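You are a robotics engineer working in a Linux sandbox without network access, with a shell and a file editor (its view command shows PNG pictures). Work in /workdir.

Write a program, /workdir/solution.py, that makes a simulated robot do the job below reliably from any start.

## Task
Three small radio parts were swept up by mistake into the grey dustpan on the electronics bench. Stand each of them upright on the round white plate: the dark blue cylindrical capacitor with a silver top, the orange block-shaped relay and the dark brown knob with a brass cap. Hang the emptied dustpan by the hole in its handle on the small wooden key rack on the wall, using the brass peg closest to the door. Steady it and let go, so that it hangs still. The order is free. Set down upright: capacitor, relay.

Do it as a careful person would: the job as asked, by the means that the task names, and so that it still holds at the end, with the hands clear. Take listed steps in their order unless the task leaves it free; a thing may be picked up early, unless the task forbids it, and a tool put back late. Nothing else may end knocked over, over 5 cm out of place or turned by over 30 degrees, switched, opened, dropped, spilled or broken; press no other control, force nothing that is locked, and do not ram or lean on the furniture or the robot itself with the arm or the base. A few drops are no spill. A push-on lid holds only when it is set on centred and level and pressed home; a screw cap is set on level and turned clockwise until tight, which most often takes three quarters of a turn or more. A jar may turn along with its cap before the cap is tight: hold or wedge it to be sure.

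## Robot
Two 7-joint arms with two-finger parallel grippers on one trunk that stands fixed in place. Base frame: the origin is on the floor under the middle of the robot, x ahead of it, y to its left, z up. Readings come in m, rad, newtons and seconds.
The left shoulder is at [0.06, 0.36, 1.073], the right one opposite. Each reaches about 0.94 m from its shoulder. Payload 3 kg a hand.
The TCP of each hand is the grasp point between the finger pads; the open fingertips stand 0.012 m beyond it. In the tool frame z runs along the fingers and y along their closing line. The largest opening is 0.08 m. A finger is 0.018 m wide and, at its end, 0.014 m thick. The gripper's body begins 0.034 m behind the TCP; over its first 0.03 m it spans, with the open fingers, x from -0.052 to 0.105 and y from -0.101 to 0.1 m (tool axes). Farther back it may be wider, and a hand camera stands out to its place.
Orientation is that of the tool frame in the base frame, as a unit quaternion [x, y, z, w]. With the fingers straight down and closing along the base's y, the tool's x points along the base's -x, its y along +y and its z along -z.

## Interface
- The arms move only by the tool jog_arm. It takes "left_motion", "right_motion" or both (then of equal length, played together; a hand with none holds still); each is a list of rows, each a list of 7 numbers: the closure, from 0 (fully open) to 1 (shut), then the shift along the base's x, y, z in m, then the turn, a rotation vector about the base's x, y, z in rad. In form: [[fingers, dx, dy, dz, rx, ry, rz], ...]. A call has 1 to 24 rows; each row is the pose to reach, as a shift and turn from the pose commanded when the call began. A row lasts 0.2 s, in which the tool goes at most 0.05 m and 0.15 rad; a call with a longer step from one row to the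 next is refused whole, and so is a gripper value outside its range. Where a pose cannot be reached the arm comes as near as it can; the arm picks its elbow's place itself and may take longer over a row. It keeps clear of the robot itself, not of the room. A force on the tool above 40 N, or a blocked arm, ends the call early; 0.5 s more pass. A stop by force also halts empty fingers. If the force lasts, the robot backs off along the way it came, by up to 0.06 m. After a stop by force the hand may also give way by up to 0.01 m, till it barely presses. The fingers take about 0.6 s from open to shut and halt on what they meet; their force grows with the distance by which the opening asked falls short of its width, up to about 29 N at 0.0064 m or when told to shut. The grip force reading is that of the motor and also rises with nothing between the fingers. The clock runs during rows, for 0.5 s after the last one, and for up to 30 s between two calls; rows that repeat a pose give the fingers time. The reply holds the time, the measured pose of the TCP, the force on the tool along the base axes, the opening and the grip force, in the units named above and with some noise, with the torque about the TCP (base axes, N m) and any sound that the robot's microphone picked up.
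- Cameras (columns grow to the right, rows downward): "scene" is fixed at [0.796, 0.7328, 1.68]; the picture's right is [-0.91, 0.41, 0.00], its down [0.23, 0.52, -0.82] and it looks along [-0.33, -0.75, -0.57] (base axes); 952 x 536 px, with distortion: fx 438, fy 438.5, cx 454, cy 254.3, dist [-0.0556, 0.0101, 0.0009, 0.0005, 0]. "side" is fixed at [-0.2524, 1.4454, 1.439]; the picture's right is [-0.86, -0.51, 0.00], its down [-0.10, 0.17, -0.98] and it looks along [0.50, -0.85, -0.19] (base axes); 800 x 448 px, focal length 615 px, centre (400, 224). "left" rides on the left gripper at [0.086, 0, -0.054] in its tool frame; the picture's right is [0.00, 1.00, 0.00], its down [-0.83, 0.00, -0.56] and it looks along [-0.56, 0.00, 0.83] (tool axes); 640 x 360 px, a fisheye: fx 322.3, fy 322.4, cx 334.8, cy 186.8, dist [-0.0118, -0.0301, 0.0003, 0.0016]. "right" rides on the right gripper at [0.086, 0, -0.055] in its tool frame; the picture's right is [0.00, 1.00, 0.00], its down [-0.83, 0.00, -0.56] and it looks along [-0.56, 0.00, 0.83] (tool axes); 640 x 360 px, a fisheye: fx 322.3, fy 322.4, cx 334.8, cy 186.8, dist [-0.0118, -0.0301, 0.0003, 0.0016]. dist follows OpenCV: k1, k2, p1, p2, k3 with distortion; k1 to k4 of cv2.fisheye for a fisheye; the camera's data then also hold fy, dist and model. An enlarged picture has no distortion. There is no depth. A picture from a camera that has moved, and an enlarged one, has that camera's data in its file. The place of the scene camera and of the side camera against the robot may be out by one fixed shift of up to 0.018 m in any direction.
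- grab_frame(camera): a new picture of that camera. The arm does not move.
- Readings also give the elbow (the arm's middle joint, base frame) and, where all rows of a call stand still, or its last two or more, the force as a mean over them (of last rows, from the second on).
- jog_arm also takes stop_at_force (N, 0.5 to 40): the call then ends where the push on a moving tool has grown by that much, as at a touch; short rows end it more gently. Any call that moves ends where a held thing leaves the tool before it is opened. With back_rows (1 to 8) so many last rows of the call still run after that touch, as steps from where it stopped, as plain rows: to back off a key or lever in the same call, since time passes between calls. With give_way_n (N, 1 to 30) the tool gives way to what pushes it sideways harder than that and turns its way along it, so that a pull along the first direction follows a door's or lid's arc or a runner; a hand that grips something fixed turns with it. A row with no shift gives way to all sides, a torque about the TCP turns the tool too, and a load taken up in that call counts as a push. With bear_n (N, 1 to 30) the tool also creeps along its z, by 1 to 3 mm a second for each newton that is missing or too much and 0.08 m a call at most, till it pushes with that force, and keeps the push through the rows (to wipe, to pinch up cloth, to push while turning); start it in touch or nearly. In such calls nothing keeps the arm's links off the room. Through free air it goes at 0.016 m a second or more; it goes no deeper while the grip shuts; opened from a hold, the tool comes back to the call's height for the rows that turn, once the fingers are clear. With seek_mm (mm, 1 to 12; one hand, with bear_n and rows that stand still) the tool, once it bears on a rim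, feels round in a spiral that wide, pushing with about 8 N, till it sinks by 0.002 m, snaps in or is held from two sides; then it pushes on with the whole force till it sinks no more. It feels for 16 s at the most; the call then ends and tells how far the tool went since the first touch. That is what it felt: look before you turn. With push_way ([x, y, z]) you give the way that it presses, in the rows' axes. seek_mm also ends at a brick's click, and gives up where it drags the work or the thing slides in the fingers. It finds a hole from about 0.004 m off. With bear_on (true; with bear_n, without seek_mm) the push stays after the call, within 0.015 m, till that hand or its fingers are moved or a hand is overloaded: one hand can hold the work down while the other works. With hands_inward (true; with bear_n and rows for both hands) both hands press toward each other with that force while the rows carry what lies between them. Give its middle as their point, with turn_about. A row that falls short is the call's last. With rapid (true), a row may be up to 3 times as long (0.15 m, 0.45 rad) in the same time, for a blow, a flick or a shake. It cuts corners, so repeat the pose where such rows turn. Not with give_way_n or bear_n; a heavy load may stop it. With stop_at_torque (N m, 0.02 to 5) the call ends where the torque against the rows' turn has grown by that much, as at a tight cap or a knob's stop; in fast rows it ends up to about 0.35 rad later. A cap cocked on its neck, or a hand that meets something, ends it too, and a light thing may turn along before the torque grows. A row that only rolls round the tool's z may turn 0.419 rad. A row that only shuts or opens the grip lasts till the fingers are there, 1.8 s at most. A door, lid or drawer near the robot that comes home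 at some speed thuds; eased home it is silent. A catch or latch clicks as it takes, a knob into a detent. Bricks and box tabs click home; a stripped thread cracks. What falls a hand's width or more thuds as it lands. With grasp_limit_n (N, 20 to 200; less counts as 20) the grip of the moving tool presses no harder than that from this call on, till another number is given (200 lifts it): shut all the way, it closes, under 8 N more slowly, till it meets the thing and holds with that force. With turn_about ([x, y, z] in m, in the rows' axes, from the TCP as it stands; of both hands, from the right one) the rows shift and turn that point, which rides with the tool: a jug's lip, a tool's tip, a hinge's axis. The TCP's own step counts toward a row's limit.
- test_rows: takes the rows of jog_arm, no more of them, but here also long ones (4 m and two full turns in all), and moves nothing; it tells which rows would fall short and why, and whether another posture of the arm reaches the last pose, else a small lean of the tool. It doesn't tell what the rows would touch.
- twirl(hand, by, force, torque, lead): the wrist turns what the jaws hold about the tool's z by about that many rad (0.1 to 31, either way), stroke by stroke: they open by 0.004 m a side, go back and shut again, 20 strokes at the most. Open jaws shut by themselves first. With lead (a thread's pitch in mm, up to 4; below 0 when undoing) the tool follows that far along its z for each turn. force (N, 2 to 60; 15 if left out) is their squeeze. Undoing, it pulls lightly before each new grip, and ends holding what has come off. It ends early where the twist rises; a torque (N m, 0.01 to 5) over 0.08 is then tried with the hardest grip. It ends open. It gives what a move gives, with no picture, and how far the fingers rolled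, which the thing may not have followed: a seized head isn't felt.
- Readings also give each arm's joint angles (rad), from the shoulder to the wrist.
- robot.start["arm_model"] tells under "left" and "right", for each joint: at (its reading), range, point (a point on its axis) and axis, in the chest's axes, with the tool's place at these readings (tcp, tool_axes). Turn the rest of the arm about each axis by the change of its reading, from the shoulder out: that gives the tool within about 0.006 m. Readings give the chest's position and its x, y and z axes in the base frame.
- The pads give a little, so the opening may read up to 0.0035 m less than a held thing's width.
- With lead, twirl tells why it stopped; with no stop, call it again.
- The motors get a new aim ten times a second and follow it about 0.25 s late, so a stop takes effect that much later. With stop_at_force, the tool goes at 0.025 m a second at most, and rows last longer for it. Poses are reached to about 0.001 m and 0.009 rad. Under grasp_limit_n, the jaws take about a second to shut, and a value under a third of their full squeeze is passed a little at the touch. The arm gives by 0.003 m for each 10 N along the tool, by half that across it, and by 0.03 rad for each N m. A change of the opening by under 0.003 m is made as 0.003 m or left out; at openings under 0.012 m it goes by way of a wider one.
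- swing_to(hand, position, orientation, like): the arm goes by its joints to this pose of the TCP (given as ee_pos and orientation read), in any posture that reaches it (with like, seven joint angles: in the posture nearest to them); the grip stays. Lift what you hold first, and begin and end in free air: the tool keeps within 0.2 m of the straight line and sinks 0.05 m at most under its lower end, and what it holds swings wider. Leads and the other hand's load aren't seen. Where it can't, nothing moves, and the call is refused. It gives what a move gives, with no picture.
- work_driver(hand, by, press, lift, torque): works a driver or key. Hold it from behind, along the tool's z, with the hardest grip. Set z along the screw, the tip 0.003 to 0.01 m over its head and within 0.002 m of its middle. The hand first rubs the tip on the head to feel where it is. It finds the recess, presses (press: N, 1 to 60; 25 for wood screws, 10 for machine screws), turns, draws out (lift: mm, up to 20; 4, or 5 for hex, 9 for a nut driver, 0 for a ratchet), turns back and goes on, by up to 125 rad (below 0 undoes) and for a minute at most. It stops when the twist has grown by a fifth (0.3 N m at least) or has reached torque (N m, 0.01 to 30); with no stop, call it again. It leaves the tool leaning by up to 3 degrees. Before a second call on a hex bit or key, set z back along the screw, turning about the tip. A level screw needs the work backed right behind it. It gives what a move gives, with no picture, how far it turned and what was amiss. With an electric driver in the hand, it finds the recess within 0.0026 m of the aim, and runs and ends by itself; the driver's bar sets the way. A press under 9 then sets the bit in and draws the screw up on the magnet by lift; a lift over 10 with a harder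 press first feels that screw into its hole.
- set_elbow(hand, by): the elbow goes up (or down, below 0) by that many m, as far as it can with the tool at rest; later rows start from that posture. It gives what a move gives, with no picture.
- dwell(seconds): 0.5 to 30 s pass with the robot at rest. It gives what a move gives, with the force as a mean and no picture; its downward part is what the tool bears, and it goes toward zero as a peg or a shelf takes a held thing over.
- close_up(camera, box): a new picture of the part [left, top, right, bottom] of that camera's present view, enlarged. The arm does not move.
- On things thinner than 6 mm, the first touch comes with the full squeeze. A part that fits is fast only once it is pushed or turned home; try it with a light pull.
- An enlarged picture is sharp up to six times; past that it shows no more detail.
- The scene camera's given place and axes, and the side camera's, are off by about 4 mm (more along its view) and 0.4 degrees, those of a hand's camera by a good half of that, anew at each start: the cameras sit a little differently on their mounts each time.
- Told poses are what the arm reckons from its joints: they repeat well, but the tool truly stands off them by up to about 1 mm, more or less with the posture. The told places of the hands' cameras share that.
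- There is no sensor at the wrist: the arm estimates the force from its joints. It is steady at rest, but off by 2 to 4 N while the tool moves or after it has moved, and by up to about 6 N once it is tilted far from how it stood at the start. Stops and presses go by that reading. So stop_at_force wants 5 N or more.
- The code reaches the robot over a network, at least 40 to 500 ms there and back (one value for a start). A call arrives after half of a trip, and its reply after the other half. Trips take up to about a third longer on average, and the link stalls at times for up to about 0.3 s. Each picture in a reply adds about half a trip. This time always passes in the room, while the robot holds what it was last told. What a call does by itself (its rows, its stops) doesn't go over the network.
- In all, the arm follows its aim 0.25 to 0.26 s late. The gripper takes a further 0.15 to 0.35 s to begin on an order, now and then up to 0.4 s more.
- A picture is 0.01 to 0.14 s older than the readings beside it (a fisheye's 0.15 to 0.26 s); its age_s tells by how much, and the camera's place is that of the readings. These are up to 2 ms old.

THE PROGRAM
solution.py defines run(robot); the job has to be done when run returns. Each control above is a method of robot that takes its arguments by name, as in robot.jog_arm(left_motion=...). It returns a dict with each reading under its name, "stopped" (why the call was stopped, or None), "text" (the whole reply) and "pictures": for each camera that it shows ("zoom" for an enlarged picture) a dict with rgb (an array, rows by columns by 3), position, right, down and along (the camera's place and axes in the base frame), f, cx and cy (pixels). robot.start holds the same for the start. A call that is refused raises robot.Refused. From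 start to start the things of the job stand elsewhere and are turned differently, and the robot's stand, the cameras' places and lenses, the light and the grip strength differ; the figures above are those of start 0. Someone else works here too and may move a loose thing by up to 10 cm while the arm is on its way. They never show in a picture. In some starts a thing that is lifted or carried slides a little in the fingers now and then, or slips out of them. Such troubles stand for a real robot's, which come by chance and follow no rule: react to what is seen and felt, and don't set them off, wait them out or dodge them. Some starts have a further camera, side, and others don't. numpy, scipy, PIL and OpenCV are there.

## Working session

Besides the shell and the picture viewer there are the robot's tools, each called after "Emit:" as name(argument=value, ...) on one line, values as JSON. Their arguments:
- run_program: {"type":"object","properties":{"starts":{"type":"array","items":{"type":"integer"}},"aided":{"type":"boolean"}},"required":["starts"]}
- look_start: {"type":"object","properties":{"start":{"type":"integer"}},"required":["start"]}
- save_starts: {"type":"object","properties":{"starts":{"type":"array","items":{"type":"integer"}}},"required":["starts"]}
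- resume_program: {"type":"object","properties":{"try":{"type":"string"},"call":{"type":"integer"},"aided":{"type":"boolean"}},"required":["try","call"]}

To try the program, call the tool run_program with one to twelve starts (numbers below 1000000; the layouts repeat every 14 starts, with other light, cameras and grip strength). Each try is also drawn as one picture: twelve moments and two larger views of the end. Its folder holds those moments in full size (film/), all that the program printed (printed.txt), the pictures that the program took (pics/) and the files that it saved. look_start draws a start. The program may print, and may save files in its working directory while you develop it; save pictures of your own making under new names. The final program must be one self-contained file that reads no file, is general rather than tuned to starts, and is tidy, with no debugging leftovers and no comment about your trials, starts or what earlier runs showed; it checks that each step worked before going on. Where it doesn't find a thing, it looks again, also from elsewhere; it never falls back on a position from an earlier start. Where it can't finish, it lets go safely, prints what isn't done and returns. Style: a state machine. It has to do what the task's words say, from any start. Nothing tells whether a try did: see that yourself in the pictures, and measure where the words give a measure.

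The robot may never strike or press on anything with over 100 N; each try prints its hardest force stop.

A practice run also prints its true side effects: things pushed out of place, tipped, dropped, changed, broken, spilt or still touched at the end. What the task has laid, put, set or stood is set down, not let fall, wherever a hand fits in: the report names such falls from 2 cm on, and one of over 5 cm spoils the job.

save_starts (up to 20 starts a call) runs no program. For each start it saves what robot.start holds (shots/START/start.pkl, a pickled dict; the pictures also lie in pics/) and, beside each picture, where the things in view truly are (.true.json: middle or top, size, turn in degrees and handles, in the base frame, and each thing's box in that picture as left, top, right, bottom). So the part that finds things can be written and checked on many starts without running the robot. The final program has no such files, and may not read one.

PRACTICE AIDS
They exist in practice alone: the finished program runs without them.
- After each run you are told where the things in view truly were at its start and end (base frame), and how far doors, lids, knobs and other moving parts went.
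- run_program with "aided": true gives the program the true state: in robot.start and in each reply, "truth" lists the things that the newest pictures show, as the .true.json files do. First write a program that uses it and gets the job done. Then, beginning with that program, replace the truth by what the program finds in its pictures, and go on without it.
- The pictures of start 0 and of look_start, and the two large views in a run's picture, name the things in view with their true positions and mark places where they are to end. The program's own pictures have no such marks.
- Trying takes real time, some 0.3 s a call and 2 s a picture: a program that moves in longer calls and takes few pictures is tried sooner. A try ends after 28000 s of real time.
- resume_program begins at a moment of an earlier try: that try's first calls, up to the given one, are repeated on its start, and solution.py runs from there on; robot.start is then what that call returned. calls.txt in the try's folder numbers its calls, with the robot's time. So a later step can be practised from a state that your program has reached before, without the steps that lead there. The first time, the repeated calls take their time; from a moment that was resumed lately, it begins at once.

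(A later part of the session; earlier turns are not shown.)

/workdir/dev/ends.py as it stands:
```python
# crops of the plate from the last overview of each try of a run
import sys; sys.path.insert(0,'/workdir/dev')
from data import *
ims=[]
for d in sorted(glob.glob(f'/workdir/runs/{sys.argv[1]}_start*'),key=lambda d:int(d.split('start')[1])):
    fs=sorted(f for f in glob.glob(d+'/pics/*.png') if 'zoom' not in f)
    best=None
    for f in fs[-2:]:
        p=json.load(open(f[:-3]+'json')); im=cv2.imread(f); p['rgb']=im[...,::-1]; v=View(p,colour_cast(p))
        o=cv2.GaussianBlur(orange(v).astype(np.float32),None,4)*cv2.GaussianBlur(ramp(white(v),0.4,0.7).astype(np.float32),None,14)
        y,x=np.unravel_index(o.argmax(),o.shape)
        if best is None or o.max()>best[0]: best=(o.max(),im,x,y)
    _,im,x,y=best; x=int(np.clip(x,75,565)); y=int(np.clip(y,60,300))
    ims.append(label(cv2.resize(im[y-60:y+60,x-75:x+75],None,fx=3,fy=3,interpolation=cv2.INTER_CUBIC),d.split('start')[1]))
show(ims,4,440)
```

Emit:
run_program(starts=[91,94,96,98,99,100,101,103,104,105,109,144])

```text
start 91: the program ran to its end; ended at 394 s after 186 calls; force stops 0; side effects: none; picture: runs/034_start91/film.png
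truly, at the start (base frame, m): capacitor middle [0.445, 0.262, 0.876], turned 135.0 degrees; side plate middle [0.576, 0.028, 0.87], turned -45.0 degrees; relay middle [0.529, 0.345, 0.876], turned 135.0 degrees; spare knob middle [0.474, 0.318, 0.872], turned 135.0 degrees; dustpan middle [0.447, 0.263, 0.892], turned 45.0 degrees; right key peg top [0.604, -0.264, 1.333], turned -135.0 degrees
truly, at the end (base frame, m): capacitor middle [0.616, 0.017, 0.879], turned 150.0 degrees; side plate middle [0.576, 0.028, 0.87], turned -45.0 degrees; relay middle [0.549, 0.057, 0.877], turned 135.0 degrees; spare knob middle [0.556, -0.008, 0.874], turned 158.0 degrees; dustpan middle [0.599, -0.258, 1.17], turned 132.0 degrees; right key peg top [0.604, -0.264, 1.333], turned -135.0 degrees; supply switch middle [0.692, 0.276, 0.893], turned to -0.0 degrees (shut 0.0, open 50.0); test fan rotor middle [0.756, 0.234, 1.041], turned to -0.0 degrees (shut 0.0, open 360.0); supply voltage dial middle [0.745, 0.323, 0.915], turned to 0.0 degrees (shut 0.0, open 120.0)
truly, parts that move: test fan rotor turns from 0 (shut) to 360 (open) degrees: -0 at the start, -0 to -0 on the way, -0 at the end; supply switch turns from 0 (shut) to 50 (open) degrees: -0 at the start, -0 to -0 on the way, -0 at the end; supply voltage dial turns from 0 (shut) to 120 (open) degrees: 0 at the start, 0 to 0 on the way, 0 at the end; oscilloscope switch turns from 0 (shut) to 50 (open) degrees: -0 at the start, -0 to -0 on the way, -0 at the end; oscilloscope gain dial turns from 0 (shut) to 120 (open) degrees: 0 at the start, 0 to 0 on the way, 0 at the end; oscilloscope source dial turns from 0 (shut) to 90 (open) degrees: 0 at the start, 0 to 0 on the way, 0 at the end; electronics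 bench right cable door turns from 0 (shut) to 100 (open) degrees: 0 at the start, 0 to 0 on the way, 0 at the end
pick: the left hand was stopped: stopped in row 6 (left hand): the held thing left the tool; the commanded pose is now the measured one
pick: the left hand was stopped: stopped in row 7 (left hand): the held thing left the tool; the commanded pose is now the measured one
pick: the left hand was stopped: stopped in row 5 (left hand): the held thing left the tool; the commanded pose is now the measured one
Done.

start 94: the program ran to its end; ended at 347 s after 151 calls; force stops 0; side effects: none; picture: runs/034_start94/film.png
truly, at the start (base frame, m): capacitor middle [0.445, 0.262, 0.876], turned 135.0 degrees; side plate middle [0.626, 0.006, 0.87], turned -27.0 degrees; relay middle [0.529, 0.345, 0.876], turned 135.0 degrees; spare knob middle [0.474, 0.318, 0.872], turned 135.0 degrees; dustpan middle [0.447, 0.263, 0.892], turned 45.0 degrees; right key peg top [0.604, -0.264, 1.333], turned -135.0 degrees
truly, at the end (base frame, m): capacitor middle [0.665, -0.004, 0.879], turned 135.0 degrees; side plate middle [0.624, 0.007, 0.87], turned -27.0 degrees; relay middle [0.596, 0.034, 0.877], turned 135.0 degrees; spare knob middle [0.647, 0.035, 0.874], turned 102.0 degrees; dustpan middle [0.599, -0.258, 1.17], turned 132.0 degrees; right key peg top [0.604, -0.264, 1.333], turned -135.0 degrees; supply switch middle [0.692, 0.277, 0.893], turned to -0.0 degrees (shut 0.0, open 50.0); test fan rotor middle [0.756, 0.234, 1.041], turned to -0.0 degrees (shut 0.0, open 360.0); supply voltage dial middle [0.745, 0.323, 0.915], turned to 0.0 degrees (shut 0.0, open 120.0)
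truly, parts that move: test fan rotor turns from 0 (shut) to 360 (open) degrees: -0 at the start, -0 to -0 on the way, -0 at the end; supply switch turns from 0 (shut) to 50 (open) degrees: -0 at the start, -0 to -0 on the way, -0 at the end; supply voltage dial turns from 0 (shut) to 120 (open) degrees: 0 at the start, 0 to 0 on the way, 0 at the end; oscilloscope switch turns from 0 (shut) to 50 (open) degrees: -0 at the start, -0 to -0 on the way, -0 at the end; oscilloscope gain dial turns from 0 (shut) to 120 (open) degrees: 0 at the start, 0 to 0 on the way, 0 at the end; oscilloscope source dial turns from 0 (shut) to 90 (open) degrees: 0 at the start, 0 to 0 on the way, 0 at the end
pick_pan: the right hand was stopped: stopped in row 12 (right hand): the held thing left the tool; the commanded pose is now the measured one
Done.

start 96: the program ran to its end; ended at 291 s after 121 calls; force stops 0; side effects: none; picture: runs/034_start96/film.png
truly, at the start (base frame, m): capacitor middle [0.445, 0.332, 0.876], turned 135.0 degrees; side plate middle [0.598, 0.134, 0.87], turned -40.0 degrees; relay middle [0.529, 0.416, 0.876], turned 135.0 degrees; spare knob middle [0.474, 0.389, 0.872], turned 135.0 degrees; dustpan middle [0.447, 0.334, 0.892], turned 45.0 degrees; right key peg top [0.604, -0.194, 1.333], turned -135.0 degrees
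truly, at the end (base frame, m): capacitor middle [0.636, 0.123, 0.879], turned 136.0 degrees; side plate middle [0.597, 0.135, 0.87], turned -40.0 degrees; relay middle [0.568, 0.162, 0.877], turned 136.0 degrees; spare knob middle [0.578, 0.098, 0.874], turned 158.0 degrees; dustpan middle [0.598, -0.188, 1.17], turned 134.0 degrees; right key peg top [0.604, -0.194, 1.333], turned -135.0 degrees; supply switch middle [0.692, 0.347, 0.893], turned to -0.0 degrees (shut 0.0, open 50.0); test fan rotor middle [0.756, 0.305, 1.041], turned to -0.0 degrees (shut 0.0, open 360.0); supply voltage dial middle [0.745, 0.394, 0.915], turned to 0.0 degrees (shut 0.0, open 120.0)
truly, parts that move: test fan rotor turns from 0 (shut) to 360 (open) degrees: -0 at the start, -0 to -0 on the way, -0 at the end; supply switch turns from 0 (shut) to 50 (open) degrees: -0 at the start, -0 to -0 on the way, -0 at the end; supply voltage dial turns from 0 (shut) to 120 (open) degrees: 0 at the start, 0 to 0 on the way, 0 at the end; oscilloscope switch turns from 0 (shut) to 50 (open) degrees: -0 at the start, -0 to -0 on the way, -0 at the end; oscilloscope gain dial turns from 0 (shut) to 120 (open) degrees: 0 at the start, 0 to 0 on the way, 0 at the end; oscilloscope source dial turns from 0 (shut) to 90 (open) degrees: 0 at the start, 0 to 0 on the way, 0 at the end
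Done.

start 98: the program ran to its end; ended at 235 s after 115 calls; force stops 0; side effects: none; picture: runs/034_start98/film.png
truly, at the start (base frame, m): capacitor middle [0.516, 0.262, 0.876], turned 135.0 degrees; side plate middle [0.668, 0.025, 0.87], turned 37.0 degrees; relay middle [0.6, 0.345, 0.876], turned 135.0 degrees; spare knob middle [0.544, 0.318, 0.872], turned 135.0 degrees; dustpan middle [0.518, 0.263, 0.892], turned 45.0 degrees; right key peg top [0.675, -0.264, 1.333], turned -135.0 degrees
truly, at the end (base frame, m): capacitor middle [0.705, 0.016, 0.879], turned 136.0 degrees; side plate middle [0.666, 0.028, 0.87], turned 38.0 degrees; relay middle [0.636, 0.057, 0.877], turned 136.0 degrees; spare knob middle [0.647, -0.008, 0.874], turned 158.0 degrees; dustpan middle [0.67, -0.258, 1.17], turned 131.0 degrees; right key peg top [0.675, -0.264, 1.333], turned -135.0 degrees; supply switch middle [0.763, 0.277, 0.893], turned to -0.0 degrees (shut 0.0, open 50.0); test fan rotor middle [0.826, 0.234, 1.041], turned to -0.0 degrees (shut 0.0, open 360.0); supply voltage dial middle [0.815, 0.323, 0.915], turned to 0.0 degrees (shut 0.0, open 120.0)
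truly, parts that move: test fan rotor turns from 0 (shut) to 360 (open) degrees: -0 at the start, -0 to -0 on the way, -0 at the end; supply switch turns from 0 (shut) to 50 (open) degrees: -0 at the start, -0 to -0 on the way, -0 at the end; supply voltage dial turns from 0 (shut) to 120 (open) degrees: 0 at the start, 0 to 0 on the way, 0 at the end; oscilloscope switch turns from 0 (shut) to 50 (open) degrees: -0 at the start, -0 to -0 on the way, -0 at the end; oscilloscope gain dial turns from 0 (shut) to 120 (open) degrees: 0 at the start, 0 to 0 on the way, 0 at the end; oscilloscope source dial turns from 0 (shut) to 90 (open) degrees: 0 at the start, 0 to 0 on the way, 0 at the end
Done.

start 99: the program ran to its end; ended at 262 s after 129 calls; force stops 0; side effects: none; picture: runs/034_start99/film.png
truly, at the start (base frame, m): capacitor middle [0.481, 0.297, 0.876], turned 135.0 degrees; side plate middle [0.617, 0.074, 0.87], turned -141.0 degrees; relay middle [0.565, 0.381, 0.876], turned 135.0 degrees; spare knob middle [0.509, 0.354, 0.872], turned 135.0 degrees; dustpan middle [0.482, 0.299, 0.892], turned 45.0 degrees; right key peg top [0.639, -0.229, 1.333], turned -135.0 degrees
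truly, at the end (base frame, m): capacitor middle [0.656, 0.064, 0.879], turned 135.0 degrees; side plate middle [0.615, 0.075, 0.87], turned -141.0 degrees; relay middle [0.59, 0.103, 0.877], turned 135.0 degrees; spare knob middle [0.596, 0.039, 0.874], turned 158.0 degrees; dustpan middle [0.634, -0.223, 1.17], turned 133.0 degrees; right key peg top [0.639, -0.229, 1.333], turned -135.0 degrees; supply switch middle [0.728, 0.312, 0.893], turned to -0.0 degrees (shut 0.0, open 50.0); test fan rotor middle [0.791, 0.27, 1.041], turned to -0.0 degrees (shut 0.0, open 360.0); supply voltage dial middle [0.78, 0.358, 0.915], turned to 0.0 degrees (shut 0.0, open 120.0)
truly, parts that move: test fan rotor turns from 0 (shut) to 360 (open) degrees: -0 at the start, -0 to -0 on the way, -0 at the end; supply switch turns from 0 (shut) to 50 (open) degrees: -0 at the start, -0 to -0 on the way, -0 at the end; supply voltage dial turns from 0 (shut) to 120 (open) degrees: 0 at the start, 0 to 0 on the way, 0 at the end; oscilloscope switch turns from 0 (shut) to 50 (open) degrees: -0 at the start, -0 to -0 on the way, -0 at the end; oscilloscope gain dial turns from 0 (shut) to 120 (open) degrees: 0 at the start, 0 to 0 on the way, 0 at the end; oscilloscope source dial turns from 0 (shut) to 90 (open) degrees: 0 at the start, 0 to 0 on the way, 0 at the end
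Done.

start 100: the program ran to its end; ended at 295 s after 117 calls; force stops 0; side effects: none; picture: runs/034_start100/film.png
truly, at the start (base frame, m): capacitor middle [0.516, 0.262, 0.876], turned 135.0 degrees; side plate middle [0.682, 0.01, 0.87], turned -139.0 degrees; relay middle [0.6, 0.345, 0.876], turned 135.0 degrees; spare knob middle [0.544, 0.318, 0.872], turned 135.0 degrees; dustpan middle [0.518, 0.263, 0.892], turned 45.0 degrees; right key peg top [0.675, -0.264, 1.333], turned -135.0 degrees
truly, at the end (base frame, m): capacitor middle [0.72, -0.002, 0.879], turned 135.0 degrees; side plate middle [0.68, 0.012, 0.87], turned -139.0 degrees; relay middle [0.652, 0.039, 0.877], turned 135.0 degrees; spare knob middle [0.661, -0.027, 0.874], turned -172.0 degrees; dustpan middle [0.67, -0.258, 1.17], turned 132.0 degrees; right key peg top [0.675, -0.264, 1.333], turned -135.0 degrees; supply switch middle [0.763, 0.277, 0.893], turned to -0.0 degrees (shut 0.0, open 50.0); test fan rotor middle [0.826, 0.234, 1.041], turned to -0.0 degrees (shut 0.0, open 360.0); supply voltage dial middle [0.815, 0.323, 0.915], turned to 0.0 degrees (shut 0.0, open 120.0)
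truly, parts that move: test fan rotor turns from 0 (shut) to 360 (open) degrees: -0 at the start, -0 to -0 on the way, -0 at the end; supply switch turns from 0 (shut) to 50 (open) degrees: -0 at the start, -0 to -0 on the way, -0 at the end; supply voltage dial turns from 0 (shut) to 120 (open) degrees: 0 at the start, 0 to 0 on the way, 0 at the end; oscilloscope switch turns from 0 (shut) to 50 (open) degrees: -0 at the start, -0 to -0 on the way, -0 at the end; oscilloscope gain dial turns from 0 (shut) to 120 (open) degrees: 0 at the start, 0 to 0 on the way, 0 at the end; oscilloscope source dial turns from 0 (shut) to 90 (open) degrees: 0 at the start, 0 to 0 on the way, 0 at the end
Done.

start 101: the program ran to its end; ended at 266 s after 114 calls; force stops 0; side effects: none; picture: runs/034_start101/film.png
truly, at the start (base frame, m): capacitor middle [0.551, 0.297, 0.876], turned 135.0 degrees; side plate middle [0.735, 0.034, 0.87], turned 133.0 degrees; relay middle [0.635, 0.381, 0.876], turned 135.0 degrees; spare knob middle [0.58, 0.354, 0.872], turned 135.0 degrees; dustpan middle [0.553, 0.299, 0.892], turned 45.0 degrees; right key peg top [0.71, -0.229, 1.333], turned -135.0 degrees
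truly, at the end (base frame, m): capacitor middle [0.774, 0.025, 0.879], turned 135.0 degrees; side plate middle [0.734, 0.036, 0.87], turned 133.0 degrees; relay middle [0.706, 0.064, 0.877], turned 135.0 degrees; spare knob middle [0.716, -0.001, 0.874], turned -173.0 degrees; dustpan middle [0.705, -0.222, 1.17], turned 133.0 degrees; right key peg top [0.71, -0.229, 1.333], turned -135.0 degrees; supply switch middle [0.798, 0.312, 0.893], turned to -0.0 degrees (shut 0.0, open 50.0); test fan rotor middle [0.862, 0.27, 1.041], turned to -0.0 degrees (shut 0.0, open 360.0); supply voltage dial middle [0.851, 0.358, 0.915], turned to 0.0 degrees (shut 0.0, open 120.0)
truly, parts that move: test fan rotor turns from 0 (shut) to 360 (open) degrees: -0 at the start, -0 to -0 on the way, -0 at the end; supply switch turns from 0 (shut) to 50 (open) degrees: -0 at the start, -0 to -0 on the way, -0 at the end; supply voltage dial turns from 0 (shut) to 120 (open) degrees: 0 at the start, 0 to 0 on the way, 0 at the end; oscilloscope switch turns from 0 (shut) to 50 (open) degrees: -0 at the start, -0 to -0 on the way, -0 at the end; oscilloscope gain dial turns from 0 (shut) to 120 (open) degrees: 0 at the start, 0 to 0 on the way, 0 at the end; oscilloscope source dial turns from 0 (shut) to 90 (open) degrees: 0 at the start, 0 to 0 on the way, 0 at the end
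Done.

start 103: the program ran to its end; ended at 349 s after 144 calls; force stops 0; side effects: none; picture: runs/034_start103/film.png
truly, at the start (base frame, m): capacitor middle [0.481, 0.155, 0.876], turned 135.0 degrees; side plate middle [0.634, -0.09, 0.87], turned -134.0 degrees; relay middle [0.565, 0.239, 0.876], turned 135.0 degrees; spare knob middle [0.509, 0.212, 0.872], turned 135.0 degrees; dustpan middle [0.482, 0.157, 0.892], turned 45.0 degrees; right key peg top [0.639, -0.371, 1.333], turned -135.0 degrees
truly, at the end (base frame, m): capacitor middle [0.671, -0.1, 0.879], turned 135.0 degrees; side plate middle [0.634, -0.09, 0.87], turned -134.0 degrees; relay middle [0.604, -0.062, 0.877], turned 136.0 degrees; spare knob middle [0.612, -0.124, 0.874], turned 178.0 degrees; dustpan middle [0.634, -0.364, 1.17], turned 132.0 degrees; right key peg top [0.639, -0.371, 1.333], turned -135.0 degrees; supply switch middle [0.728, 0.17, 0.893], turned to -0.0 degrees (shut 0.0, open 50.0); test fan rotor middle [0.791, 0.128, 1.041], turned to -0.0 degrees (shut 0.0, open 360.0); supply voltage dial middle [0.78, 0.217, 0.915], turned to 0.0 degrees (shut 0.0, open 120.0)
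truly, parts that move: test fan rotor turns from 0 (shut) to 360 (open) degrees: -0 at the start, -0 to -0 on the way, -0 at the end; supply switch turns from 0 (shut) to 50 (open) degrees: -0 at the start, -0 to -0 on the way, -0 at the end; supply voltage dial turns from 0 (shut) to 120 (open) degrees: 0 at the start, 0 to 0 on the way, 0 at the end; oscilloscope switch turns from 0 (shut) to 50 (open) degrees: -0 at the start, -0 to -0 on the way, -0 at the end; oscilloscope gain dial turns from 0 (shut) to 120 (open) degrees: 0 at the start, 0 to 0 on the way, 0 at the end; oscilloscope source dial turns from 0 (shut) to 90 (open) degrees: 0 at the start, 0 to 0 on the way, 0 at the end
carry: the left hand was stopped: stopped in row 8 (left hand): the held thing left the tool; the commanded pose is now the measured one
Done.

start 104: the program ran to its end; ended at 314 s after 149 calls; force stops 0; side effects: none; picture: runs/034_start104/film.png
truly, at the start (base frame, m): capacitor middle [0.551, 0.226, 0.876], turned 135.0 degrees; side plate middle [0.687, 0.011, 0.87], turned -48.0 degrees; relay middle [0.635, 0.31, 0.876], turned 135.0 degrees; spare knob middle [0.58, 0.283, 0.872], turned 135.0 degrees; dustpan middle [0.553, 0.228, 0.892], turned 45.0 degrees; right key peg top [0.71, -0.3, 1.333], turned -135.0 degrees
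truly, at the end (base frame, m): capacitor middle [0.724, 0.002, 0.879], turned 157.0 degrees; side plate middle [0.686, 0.012, 0.87], turned -48.0 degrees; relay middle [0.657, 0.041, 0.877], turned -135.0 degrees; spare knob middle [0.667, -0.023, 0.874], turned 158.0 degrees; dustpan middle [0.705, -0.293, 1.17], turned 132.0 degrees; right key peg top [0.71, -0.3, 1.333], turned -135.0 degrees; supply switch middle [0.798, 0.241, 0.893], turned to -0.0 degrees (shut 0.0, open 50.0); test fan rotor middle [0.862, 0.199, 1.041], turned to -0.0 degrees (shut 0.0, open 360.0); supply voltage dial middle [0.851, 0.288, 0.915], turned to 0.0 degrees (shut 0.0, open 120.0)
truly, parts that move: test fan rotor turns from 0 (shut) to 360 (open) degrees: -0 at the start, -0 to -0 on the way, -0 at the end; supply switch turns from 0 (shut) to 50 (open) degrees: -0 at the start, -0 to -0 on the way, -0 at the end; supply voltage dial turns from 0 (shut) to 120 (open) degrees: 0 at the start, 0 to 0 on the way, 0 at the end; oscilloscope switch turns from 0 (shut) to 50 (open) degrees: -0 at the start, -0 to -0 on the way, -0 at the end; oscilloscope gain dial turns from 0 (shut) to 120 (open) degrees: 0 at the start, 0 to 0 on the way, 0 at the end; oscilloscope source dial turns from 0 (shut) to 90 (open) degrees: 0 at the start, 0 to 0 on the way, 0 at the end
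carry: the left hand was stopped: stopped in row 6 (left hand): the held thing left the tool; the commanded pose is now the measured one
Done.

start 105: the program ran to its end; ended at 291 s after 134 calls; force stops 0; side effects: none; picture: runs/034_start105/film.png
truly, at the start (base frame, m): capacitor middle [0.445, 0.262, 0.876], turned 135.0 degrees; side plate middle [0.576, 0.028, 0.87], turned -45.0 degrees; relay middle [0.529, 0.345, 0.876], turned 135.0 degrees; spare knob middle [0.474, 0.318, 0.872], turned 135.0 degrees; dustpan middle [0.447, 0.263, 0.892], turned 45.0 degrees; right key peg top [0.604, -0.264, 1.333], turned -135.0 degrees
truly, at the end (base frame, m): capacitor middle [0.614, 0.017, 0.879], turned 136.0 degrees; side plate middle [0.576, 0.028, 0.87], turned -45.0 degrees; relay middle [0.548, 0.056, 0.877], turned 135.0 degrees; spare knob middle [0.556, -0.007, 0.874], turned 158.0 degrees; dustpan middle [0.598, -0.258, 1.17], turned 133.0 degrees; right key peg top [0.604, -0.264, 1.333], turned -135.0 degrees; supply switch middle [0.692, 0.276, 0.893], turned to -0.0 degrees (shut 0.0, open 50.0); test fan rotor middle [0.756, 0.234, 1.041], turned to -0.0 degrees (shut 0.0, open 360.0); supply voltage dial middle [0.745, 0.323, 0.915], turned to 0.0 degrees (shut 0.0, open 120.0)
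truly, parts that move: test fan rotor turns from 0 (shut) to 360 (open) degrees: -0 at the start, -0 to -0 on the way, -0 at the end; supply switch turns from 0 (shut) to 50 (open) degrees: -0 at the start, -0 to -0 on the way, -0 at the end; supply voltage dial turns from 0 (shut) to 120 (open) degrees: 0 at the start, 0 to 0 on the way, 0 at the end; oscilloscope switch turns from 0 (shut) to 50 (open) degrees: -0 at the start, -0 to -0 on the way, -0 at the end; oscilloscope gain dial turns from 0 (shut) to 120 (open) degrees: 0 at the start, 0 to 0 on the way, 0 at the end; oscilloscope source dial turns from 0 (shut) to 90 (open) degrees: 0 at the start, 0 to 0 on the way, 0 at the end
Done.

start 109: the program ran to its end; ended at 327 s after 143 calls; force stops 0; side effects: none; picture: runs/034_start109/film.png
truly, at the start (base frame, m): capacitor middle [0.445, 0.262, 0.876], turned 135.0 degrees; side plate middle [0.578, 0.05, 0.87], turned -133.0 degrees; relay middle [0.529, 0.345, 0.876], turned 135.0 degrees; spare knob middle [0.474, 0.318, 0.872], turned 135.0 degrees; dustpan middle [0.447, 0.263, 0.892], turned 45.0 degrees; right key peg top [0.604, -0.264, 1.333], turned -135.0 degrees
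truly, at the end (base frame, m): capacitor middle [0.615, 0.049, 0.879], turned 155.0 degrees; side plate middle [0.576, 0.051, 0.87], turned -133.0 degrees; relay middle [0.547, 0.077, 0.877], turned 135.0 degrees; spare knob middle [0.558, 0.013, 0.874], turned 159.0 degrees; dustpan middle [0.599, -0.258, 1.17], turned 133.0 degrees; right key peg top [0.604, -0.264, 1.333], turned -135.0 degrees; supply switch middle [0.692, 0.276, 0.893], turned to -0.0 degrees (shut 0.0, open 50.0); test fan rotor middle [0.756, 0.234, 1.041], turned to -0.0 degrees (shut 0.0, open 360.0); supply voltage dial middle [0.745, 0.323, 0.915], turned to 0.0 degrees (shut 0.0, open 120.0)
truly, parts that move: test fan rotor turns from 0 (shut) to 360 (open) degrees: -0 at the start, -0 to -0 on the way, -0 at the end; supply switch turns from 0 (shut) to 50 (open) degrees: -0 at the start, -0 to -0 on the way, -0 at the end; supply voltage dial turns from 0 (shut) to 120 (open) degrees: 0 at the start, 0 to 0 on the way, 0 at the end; oscilloscope switch turns from 0 (shut) to 50 (open) degrees: -0 at the start, -0 to -0 on the way, -0 at the end; oscilloscope gain dial turns from 0 (shut) to 120 (open) degrees: 0 at the start, 0 to 0 on the way, 0 at the end; oscilloscope source dial turns from 0 (shut) to 90 (open) degrees: 0 at the start, 0 to 0 on the way, 0 at the end
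pick: the fingers missed the capacitor
Done.

start 144: the program ran to its end; ended at 281 s after 123 calls; force stops 0; side effects: none; picture: runs/034_start144/film.png
truly, at the start (base frame, m): capacitor middle [0.55, -0.08, 0.876], turned 90.0 degrees; side plate middle [0.499, -0.339, 0.87], turned -99.0 degrees; relay middle [0.669, -0.08, 0.876], turned 90.0 degrees; spare knob middle [0.61, -0.06, 0.872], turned 90.0 degrees; dustpan middle [0.552, -0.08, 0.892], turned 0.0 degrees; right key peg top [0.29, -0.564, 1.333], turned -180.0 degrees
truly, at the end (base frame, m): capacitor middle [0.479, -0.374, 0.879], turned 90.0 degrees; side plate middle [0.501, -0.336, 0.87], turned -100.0 degrees; relay middle [0.52, -0.302, 0.877], turned 29.0 degrees; spare knob middle [0.463, -0.32, 0.874], turned 113.0 degrees; dustpan middle [0.292, -0.556, 1.17], turned 87.0 degrees; right key peg top [0.29, -0.564, 1.333], turned -180.0 degrees; supply switch middle [0.735, -0.244, 0.893], turned to -0.0 degrees (shut 0.0, open 50.0); test fan rotor middle [0.75, -0.318, 1.041], turned to -0.0 degrees (shut 0.0, open 360.0); supply voltage dial middle [0.805, -0.248, 0.915], turned to 0.0 degrees (shut 0.0, open 120.0)
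truly, parts that move: test fan rotor turns from 0 (shut) to 360 (open) degrees: -0 at the start, -0 to -0 on the way, -0 at the end; supply switch turns from 0 (shut) to 50 (open) degrees: -0 at the start, -0 to -0 on the way, -0 at the end; supply voltage dial turns from 0 (shut) to 120 (open) degrees: 0 at the start, 0 to 0 on the way, 0 at the end; oscilloscope switch turns from 0 (shut) to 50 (open) degrees: -0 at the start, -0 to -0 on the way, -0 at the end; oscilloscope gain dial turns from 0 (shut) to 120 (open) degrees: 0 at the start, 0 to 0 on the way, 0 at the end; oscilloscope source dial turns from 0 (shut) to 90 (open) degrees: 0 at the start, 0 to 0 on the way, 0 at the end
Done.
```

```bash
cd /workdir; cmp solution.py dev/backup/solution_v12.py && echo same; python dev/ends.py 034; ls view; wc -l solution.py; ls
```

```text
same
a.png
b.png
fail48.png
lefts.png
scenes.png
spool.png
1716 solution.py
__pycache__
dev
pics
runs
shots
solution.py
src
src_old
start0
view
```

View /workdir/view/a.png

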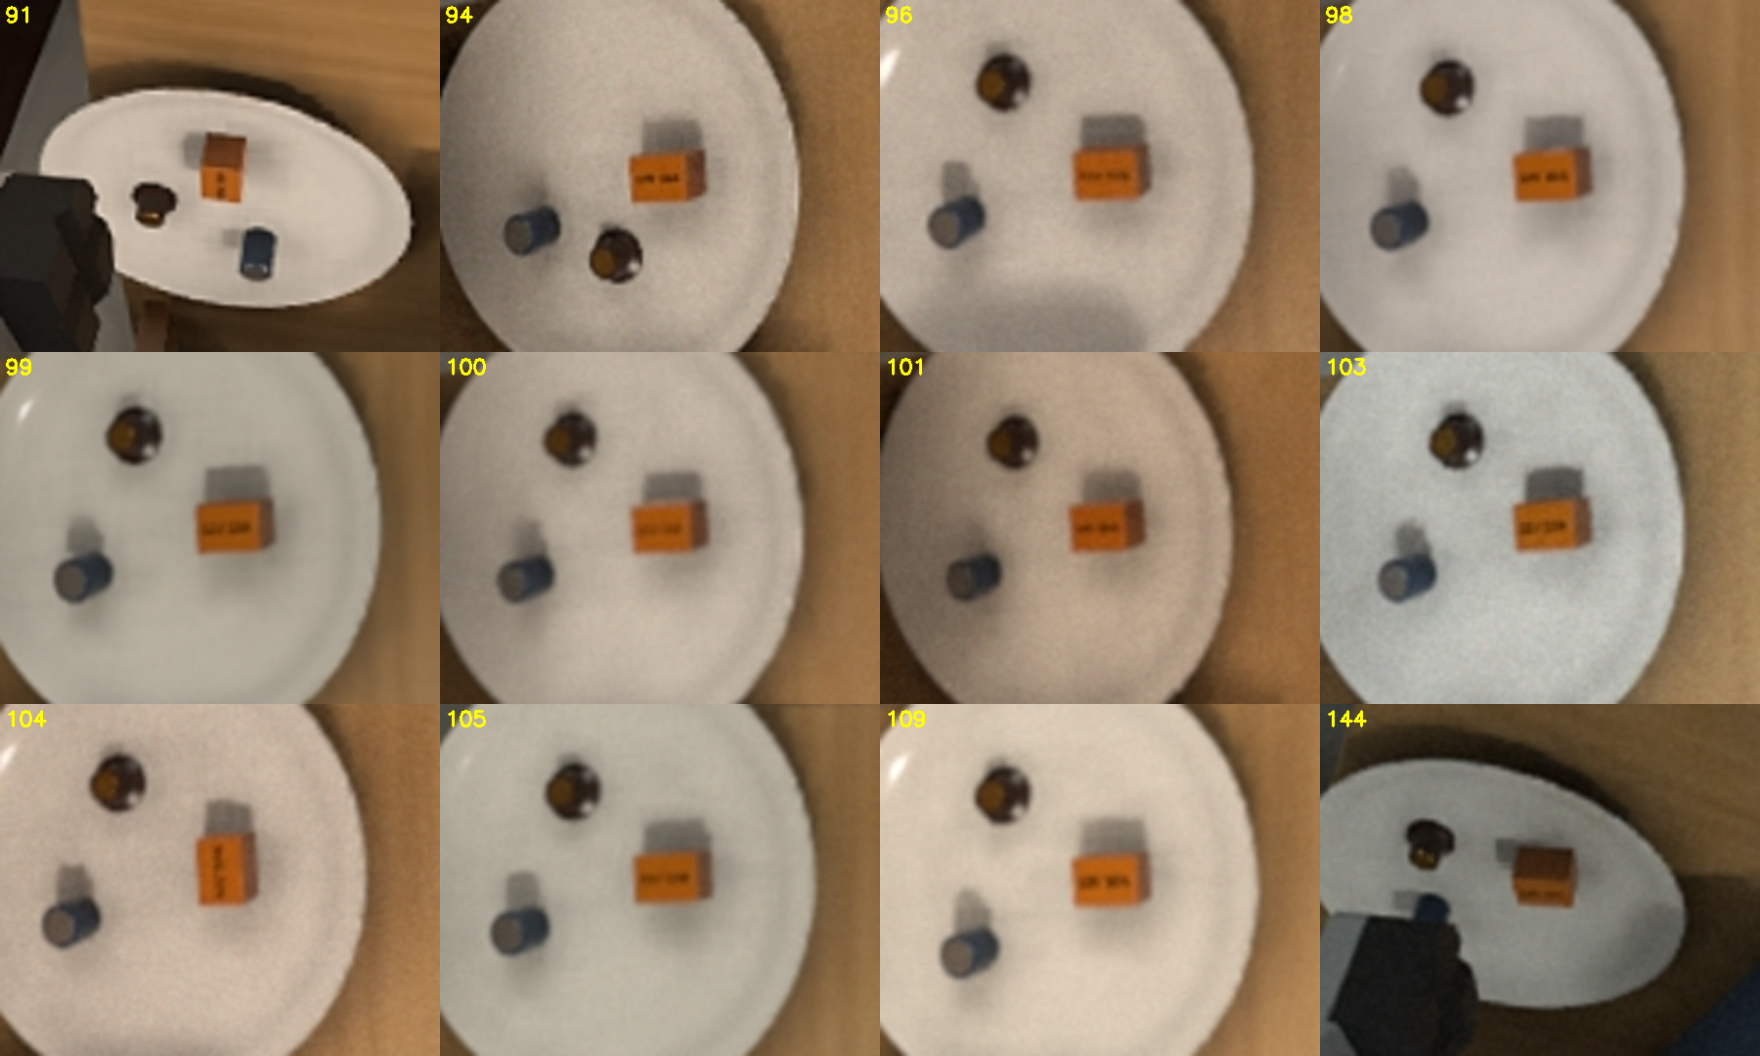

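```bash
cd /workdir; cat dev/ends.py; ls runs | tail -20; ls runs/$(ls runs | tail -1)
```

```text
# crops of the plate from the last overview of each try of a run
import sys; sys.path.insert(0,'/workdir/dev')
from data import *
ims=[]
for d in sorted(glob.glob(f'/workdir/runs/{sys.argv[1]}_start*'),key=lambda d:int(d.split('start')[1])):
    fs=sorted(f for f in glob.glob(d+'/pics/*.png') if 'zoom' not in f)
    best=None
    for f in fs[-2:]:
        p=json.load(open(f[:-3]+'json')); im=cv2.imread(f); p['rgb']=im[...,::-1]; v=View(p,colour_cast(p))
        o=cv2.GaussianBlur(orange(v).astype(np.float32),None,4)*cv2.GaussianBlur(ramp(white(v),0.4,0.7).astype(np.float32),None,14)
        y,x=np.unravel_index(o.argmax(),o.shape)
        if best is None or o.max()>best[0]: best=(o.max(),im,x,y)
    _,im,x,y=best; x=int(np.clip(x,75,565)); y=int(np.clip(y,60,300))
    ims.append(label(cv2.resize(im[y-60:y+60,x-75:x+75],None,fx=3,fy=3,interpolation=cv2.INTER_CUBIC),d.split('start')[1]))
show(ims,4,440)
030_start92
030_start93
030_start95
030_start97
032_start61
032_start77
033_start61
033_start77
034_start100
034_start101
034_start103
034_start104
034_start105
034_start109
034_start144
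034_start91
034_start94
034_start96
034_start98
034_start99
calls.txt
film
film.png
pics
printed.txt
solution.py
```

```bash
cd /workdir; ls runs/034_start144/film; ls runs/034_start144/pics | grep png | tail -30; tail -25 runs/034_start144/printed.txt; for d in runs/034_*; do cmp $d/solution.py solution.py || echo differs $d; done
```

```text
00_0s.png
01_18s.png
02_44s.png
03_66s.png
04_84s.png
05_102s.png
06_115s.png
07_137s.png
08_165s.png
09_199s.png
10_238s.png
11_281s.png
009_right.png
010_right.png
013_right.png
018_zoom.png
022_zoom.png
030_right.png
041_zoom.png
044_zoom.png
048_zoom.png
056_right.png
067_zoom.png
069_zoom.png
075_zoom.png
082_right.png
092_zoom.png
096_right.png
099_right.png
106_right.png
108_zoom.png
110_zoom.png
116_right.png
123_right.png
128_right.png
131_zoom.png
132_right.png
135_right.png
143_right.png
145_right.png
150_right.png
153_right.png
Done.
```

View /workdir/runs/034_start144/film.png

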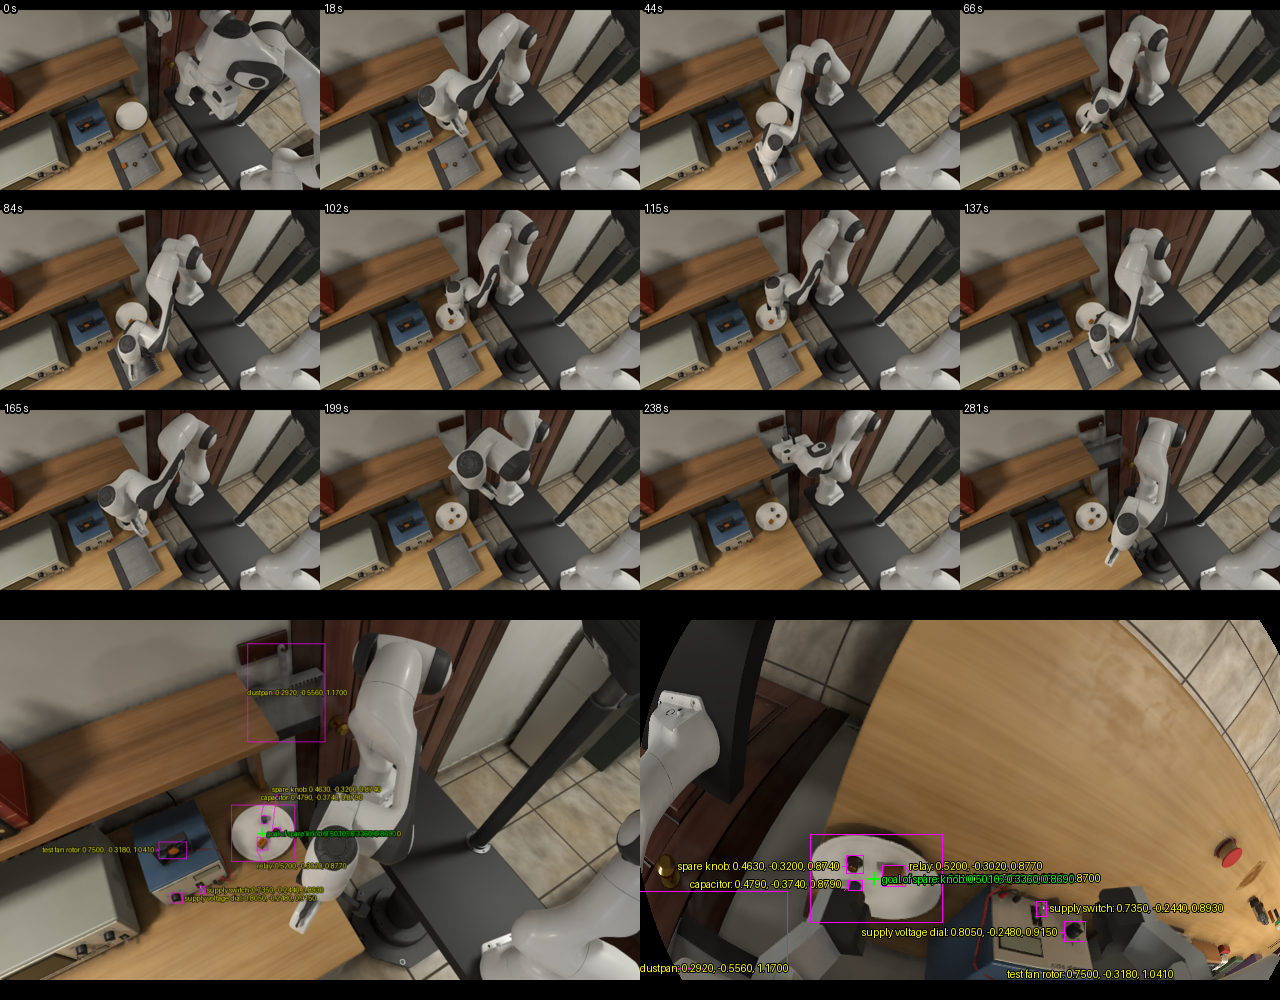

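```bash
cd /workdir; python - <<'E'
import cv2, glob, numpy as np
ims=[]
for d in sorted(glob.glob('runs/034_start*'),key=lambda d:int(d.split('start')[1])):
    f=sorted(glob.glob(d+'/film/*.png'))[-1]
    im=cv2.imread(f); h,w=im.shape[:2]
    c=im[0:int(h*.55),int(w*.25):int(w*.68)]
    c=cv2.resize(c,(440,316),interpolation=cv2.INTER_CUBIC)
    c=np.clip(255*(c/255.)**0.7,0,255).astype(np.uint8)
    cv2.putText(c,d.split('start')[1],(4,22),0,0.7,(0,255,255),2); ims.append(c)
cv2.imwrite('view/racks034.png',np.vstack([np.hstack(ims[i:i+4]) for i in range(0,12,4)]))
a=[cv2.imread(f'runs/034_start144/pics/{n}_right.png') for n in ('150','096')]
cv2.imwrite('view/cap144.png',cv2.resize(np.vstack(a),None,fx=2,fy=2,interpolation=cv2.INTER_CUBIC))
E
grep -H . runs/034_*/printed.txt
```

```text
runs/034_start100/printed.txt:Done.
runs/034_start101/printed.txt:Done.
runs/034_start103/printed.txt:carry: the left hand was stopped: stopped in row 8 (left hand): the held thing left the tool; the commanded pose is now the measured one
runs/034_start103/printed.txt:Done.
runs/034_start104/printed.txt:carry: the left hand was stopped: stopped in row 6 (left hand): the held thing left the tool; the commanded pose is now the measured one
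runs/034_start104/printed.txt:Done.
runs/034_start105/printed.txt:Done.
runs/034_start109/printed.txt:pick: the fingers missed the capacitor
runs/034_start109/printed.txt:Done.
runs/034_start144/printed.txt:Done.
runs/034_start91/printed.txt:pick: the left hand was stopped: stopped in row 6 (left hand): the held thing left the tool; the commanded pose is now the measured one
runs/034_start91/printed.txt:pick: the left hand was stopped: stopped in row 7 (left hand): the held thing left the tool; the commanded pose is now the measured one
runs/034_start91/printed.txt:pick: the left hand was stopped: stopped in row 5 (left hand): the held thing left the tool; the commanded pose is now the measured one
runs/034_start91/printed.txt:Done.
runs/034_start94/printed.txt:pick_pan: the right hand was stopped: stopped in row 12 (right hand): the held thing left the tool; the commanded pose is now the measured one
runs/034_start94/printed.txt:Done.
runs/034_start96/printed.txt:Done.
runs/034_start98/printed.txt:Done.
runs/034_start99/printed.txt:Done.
```

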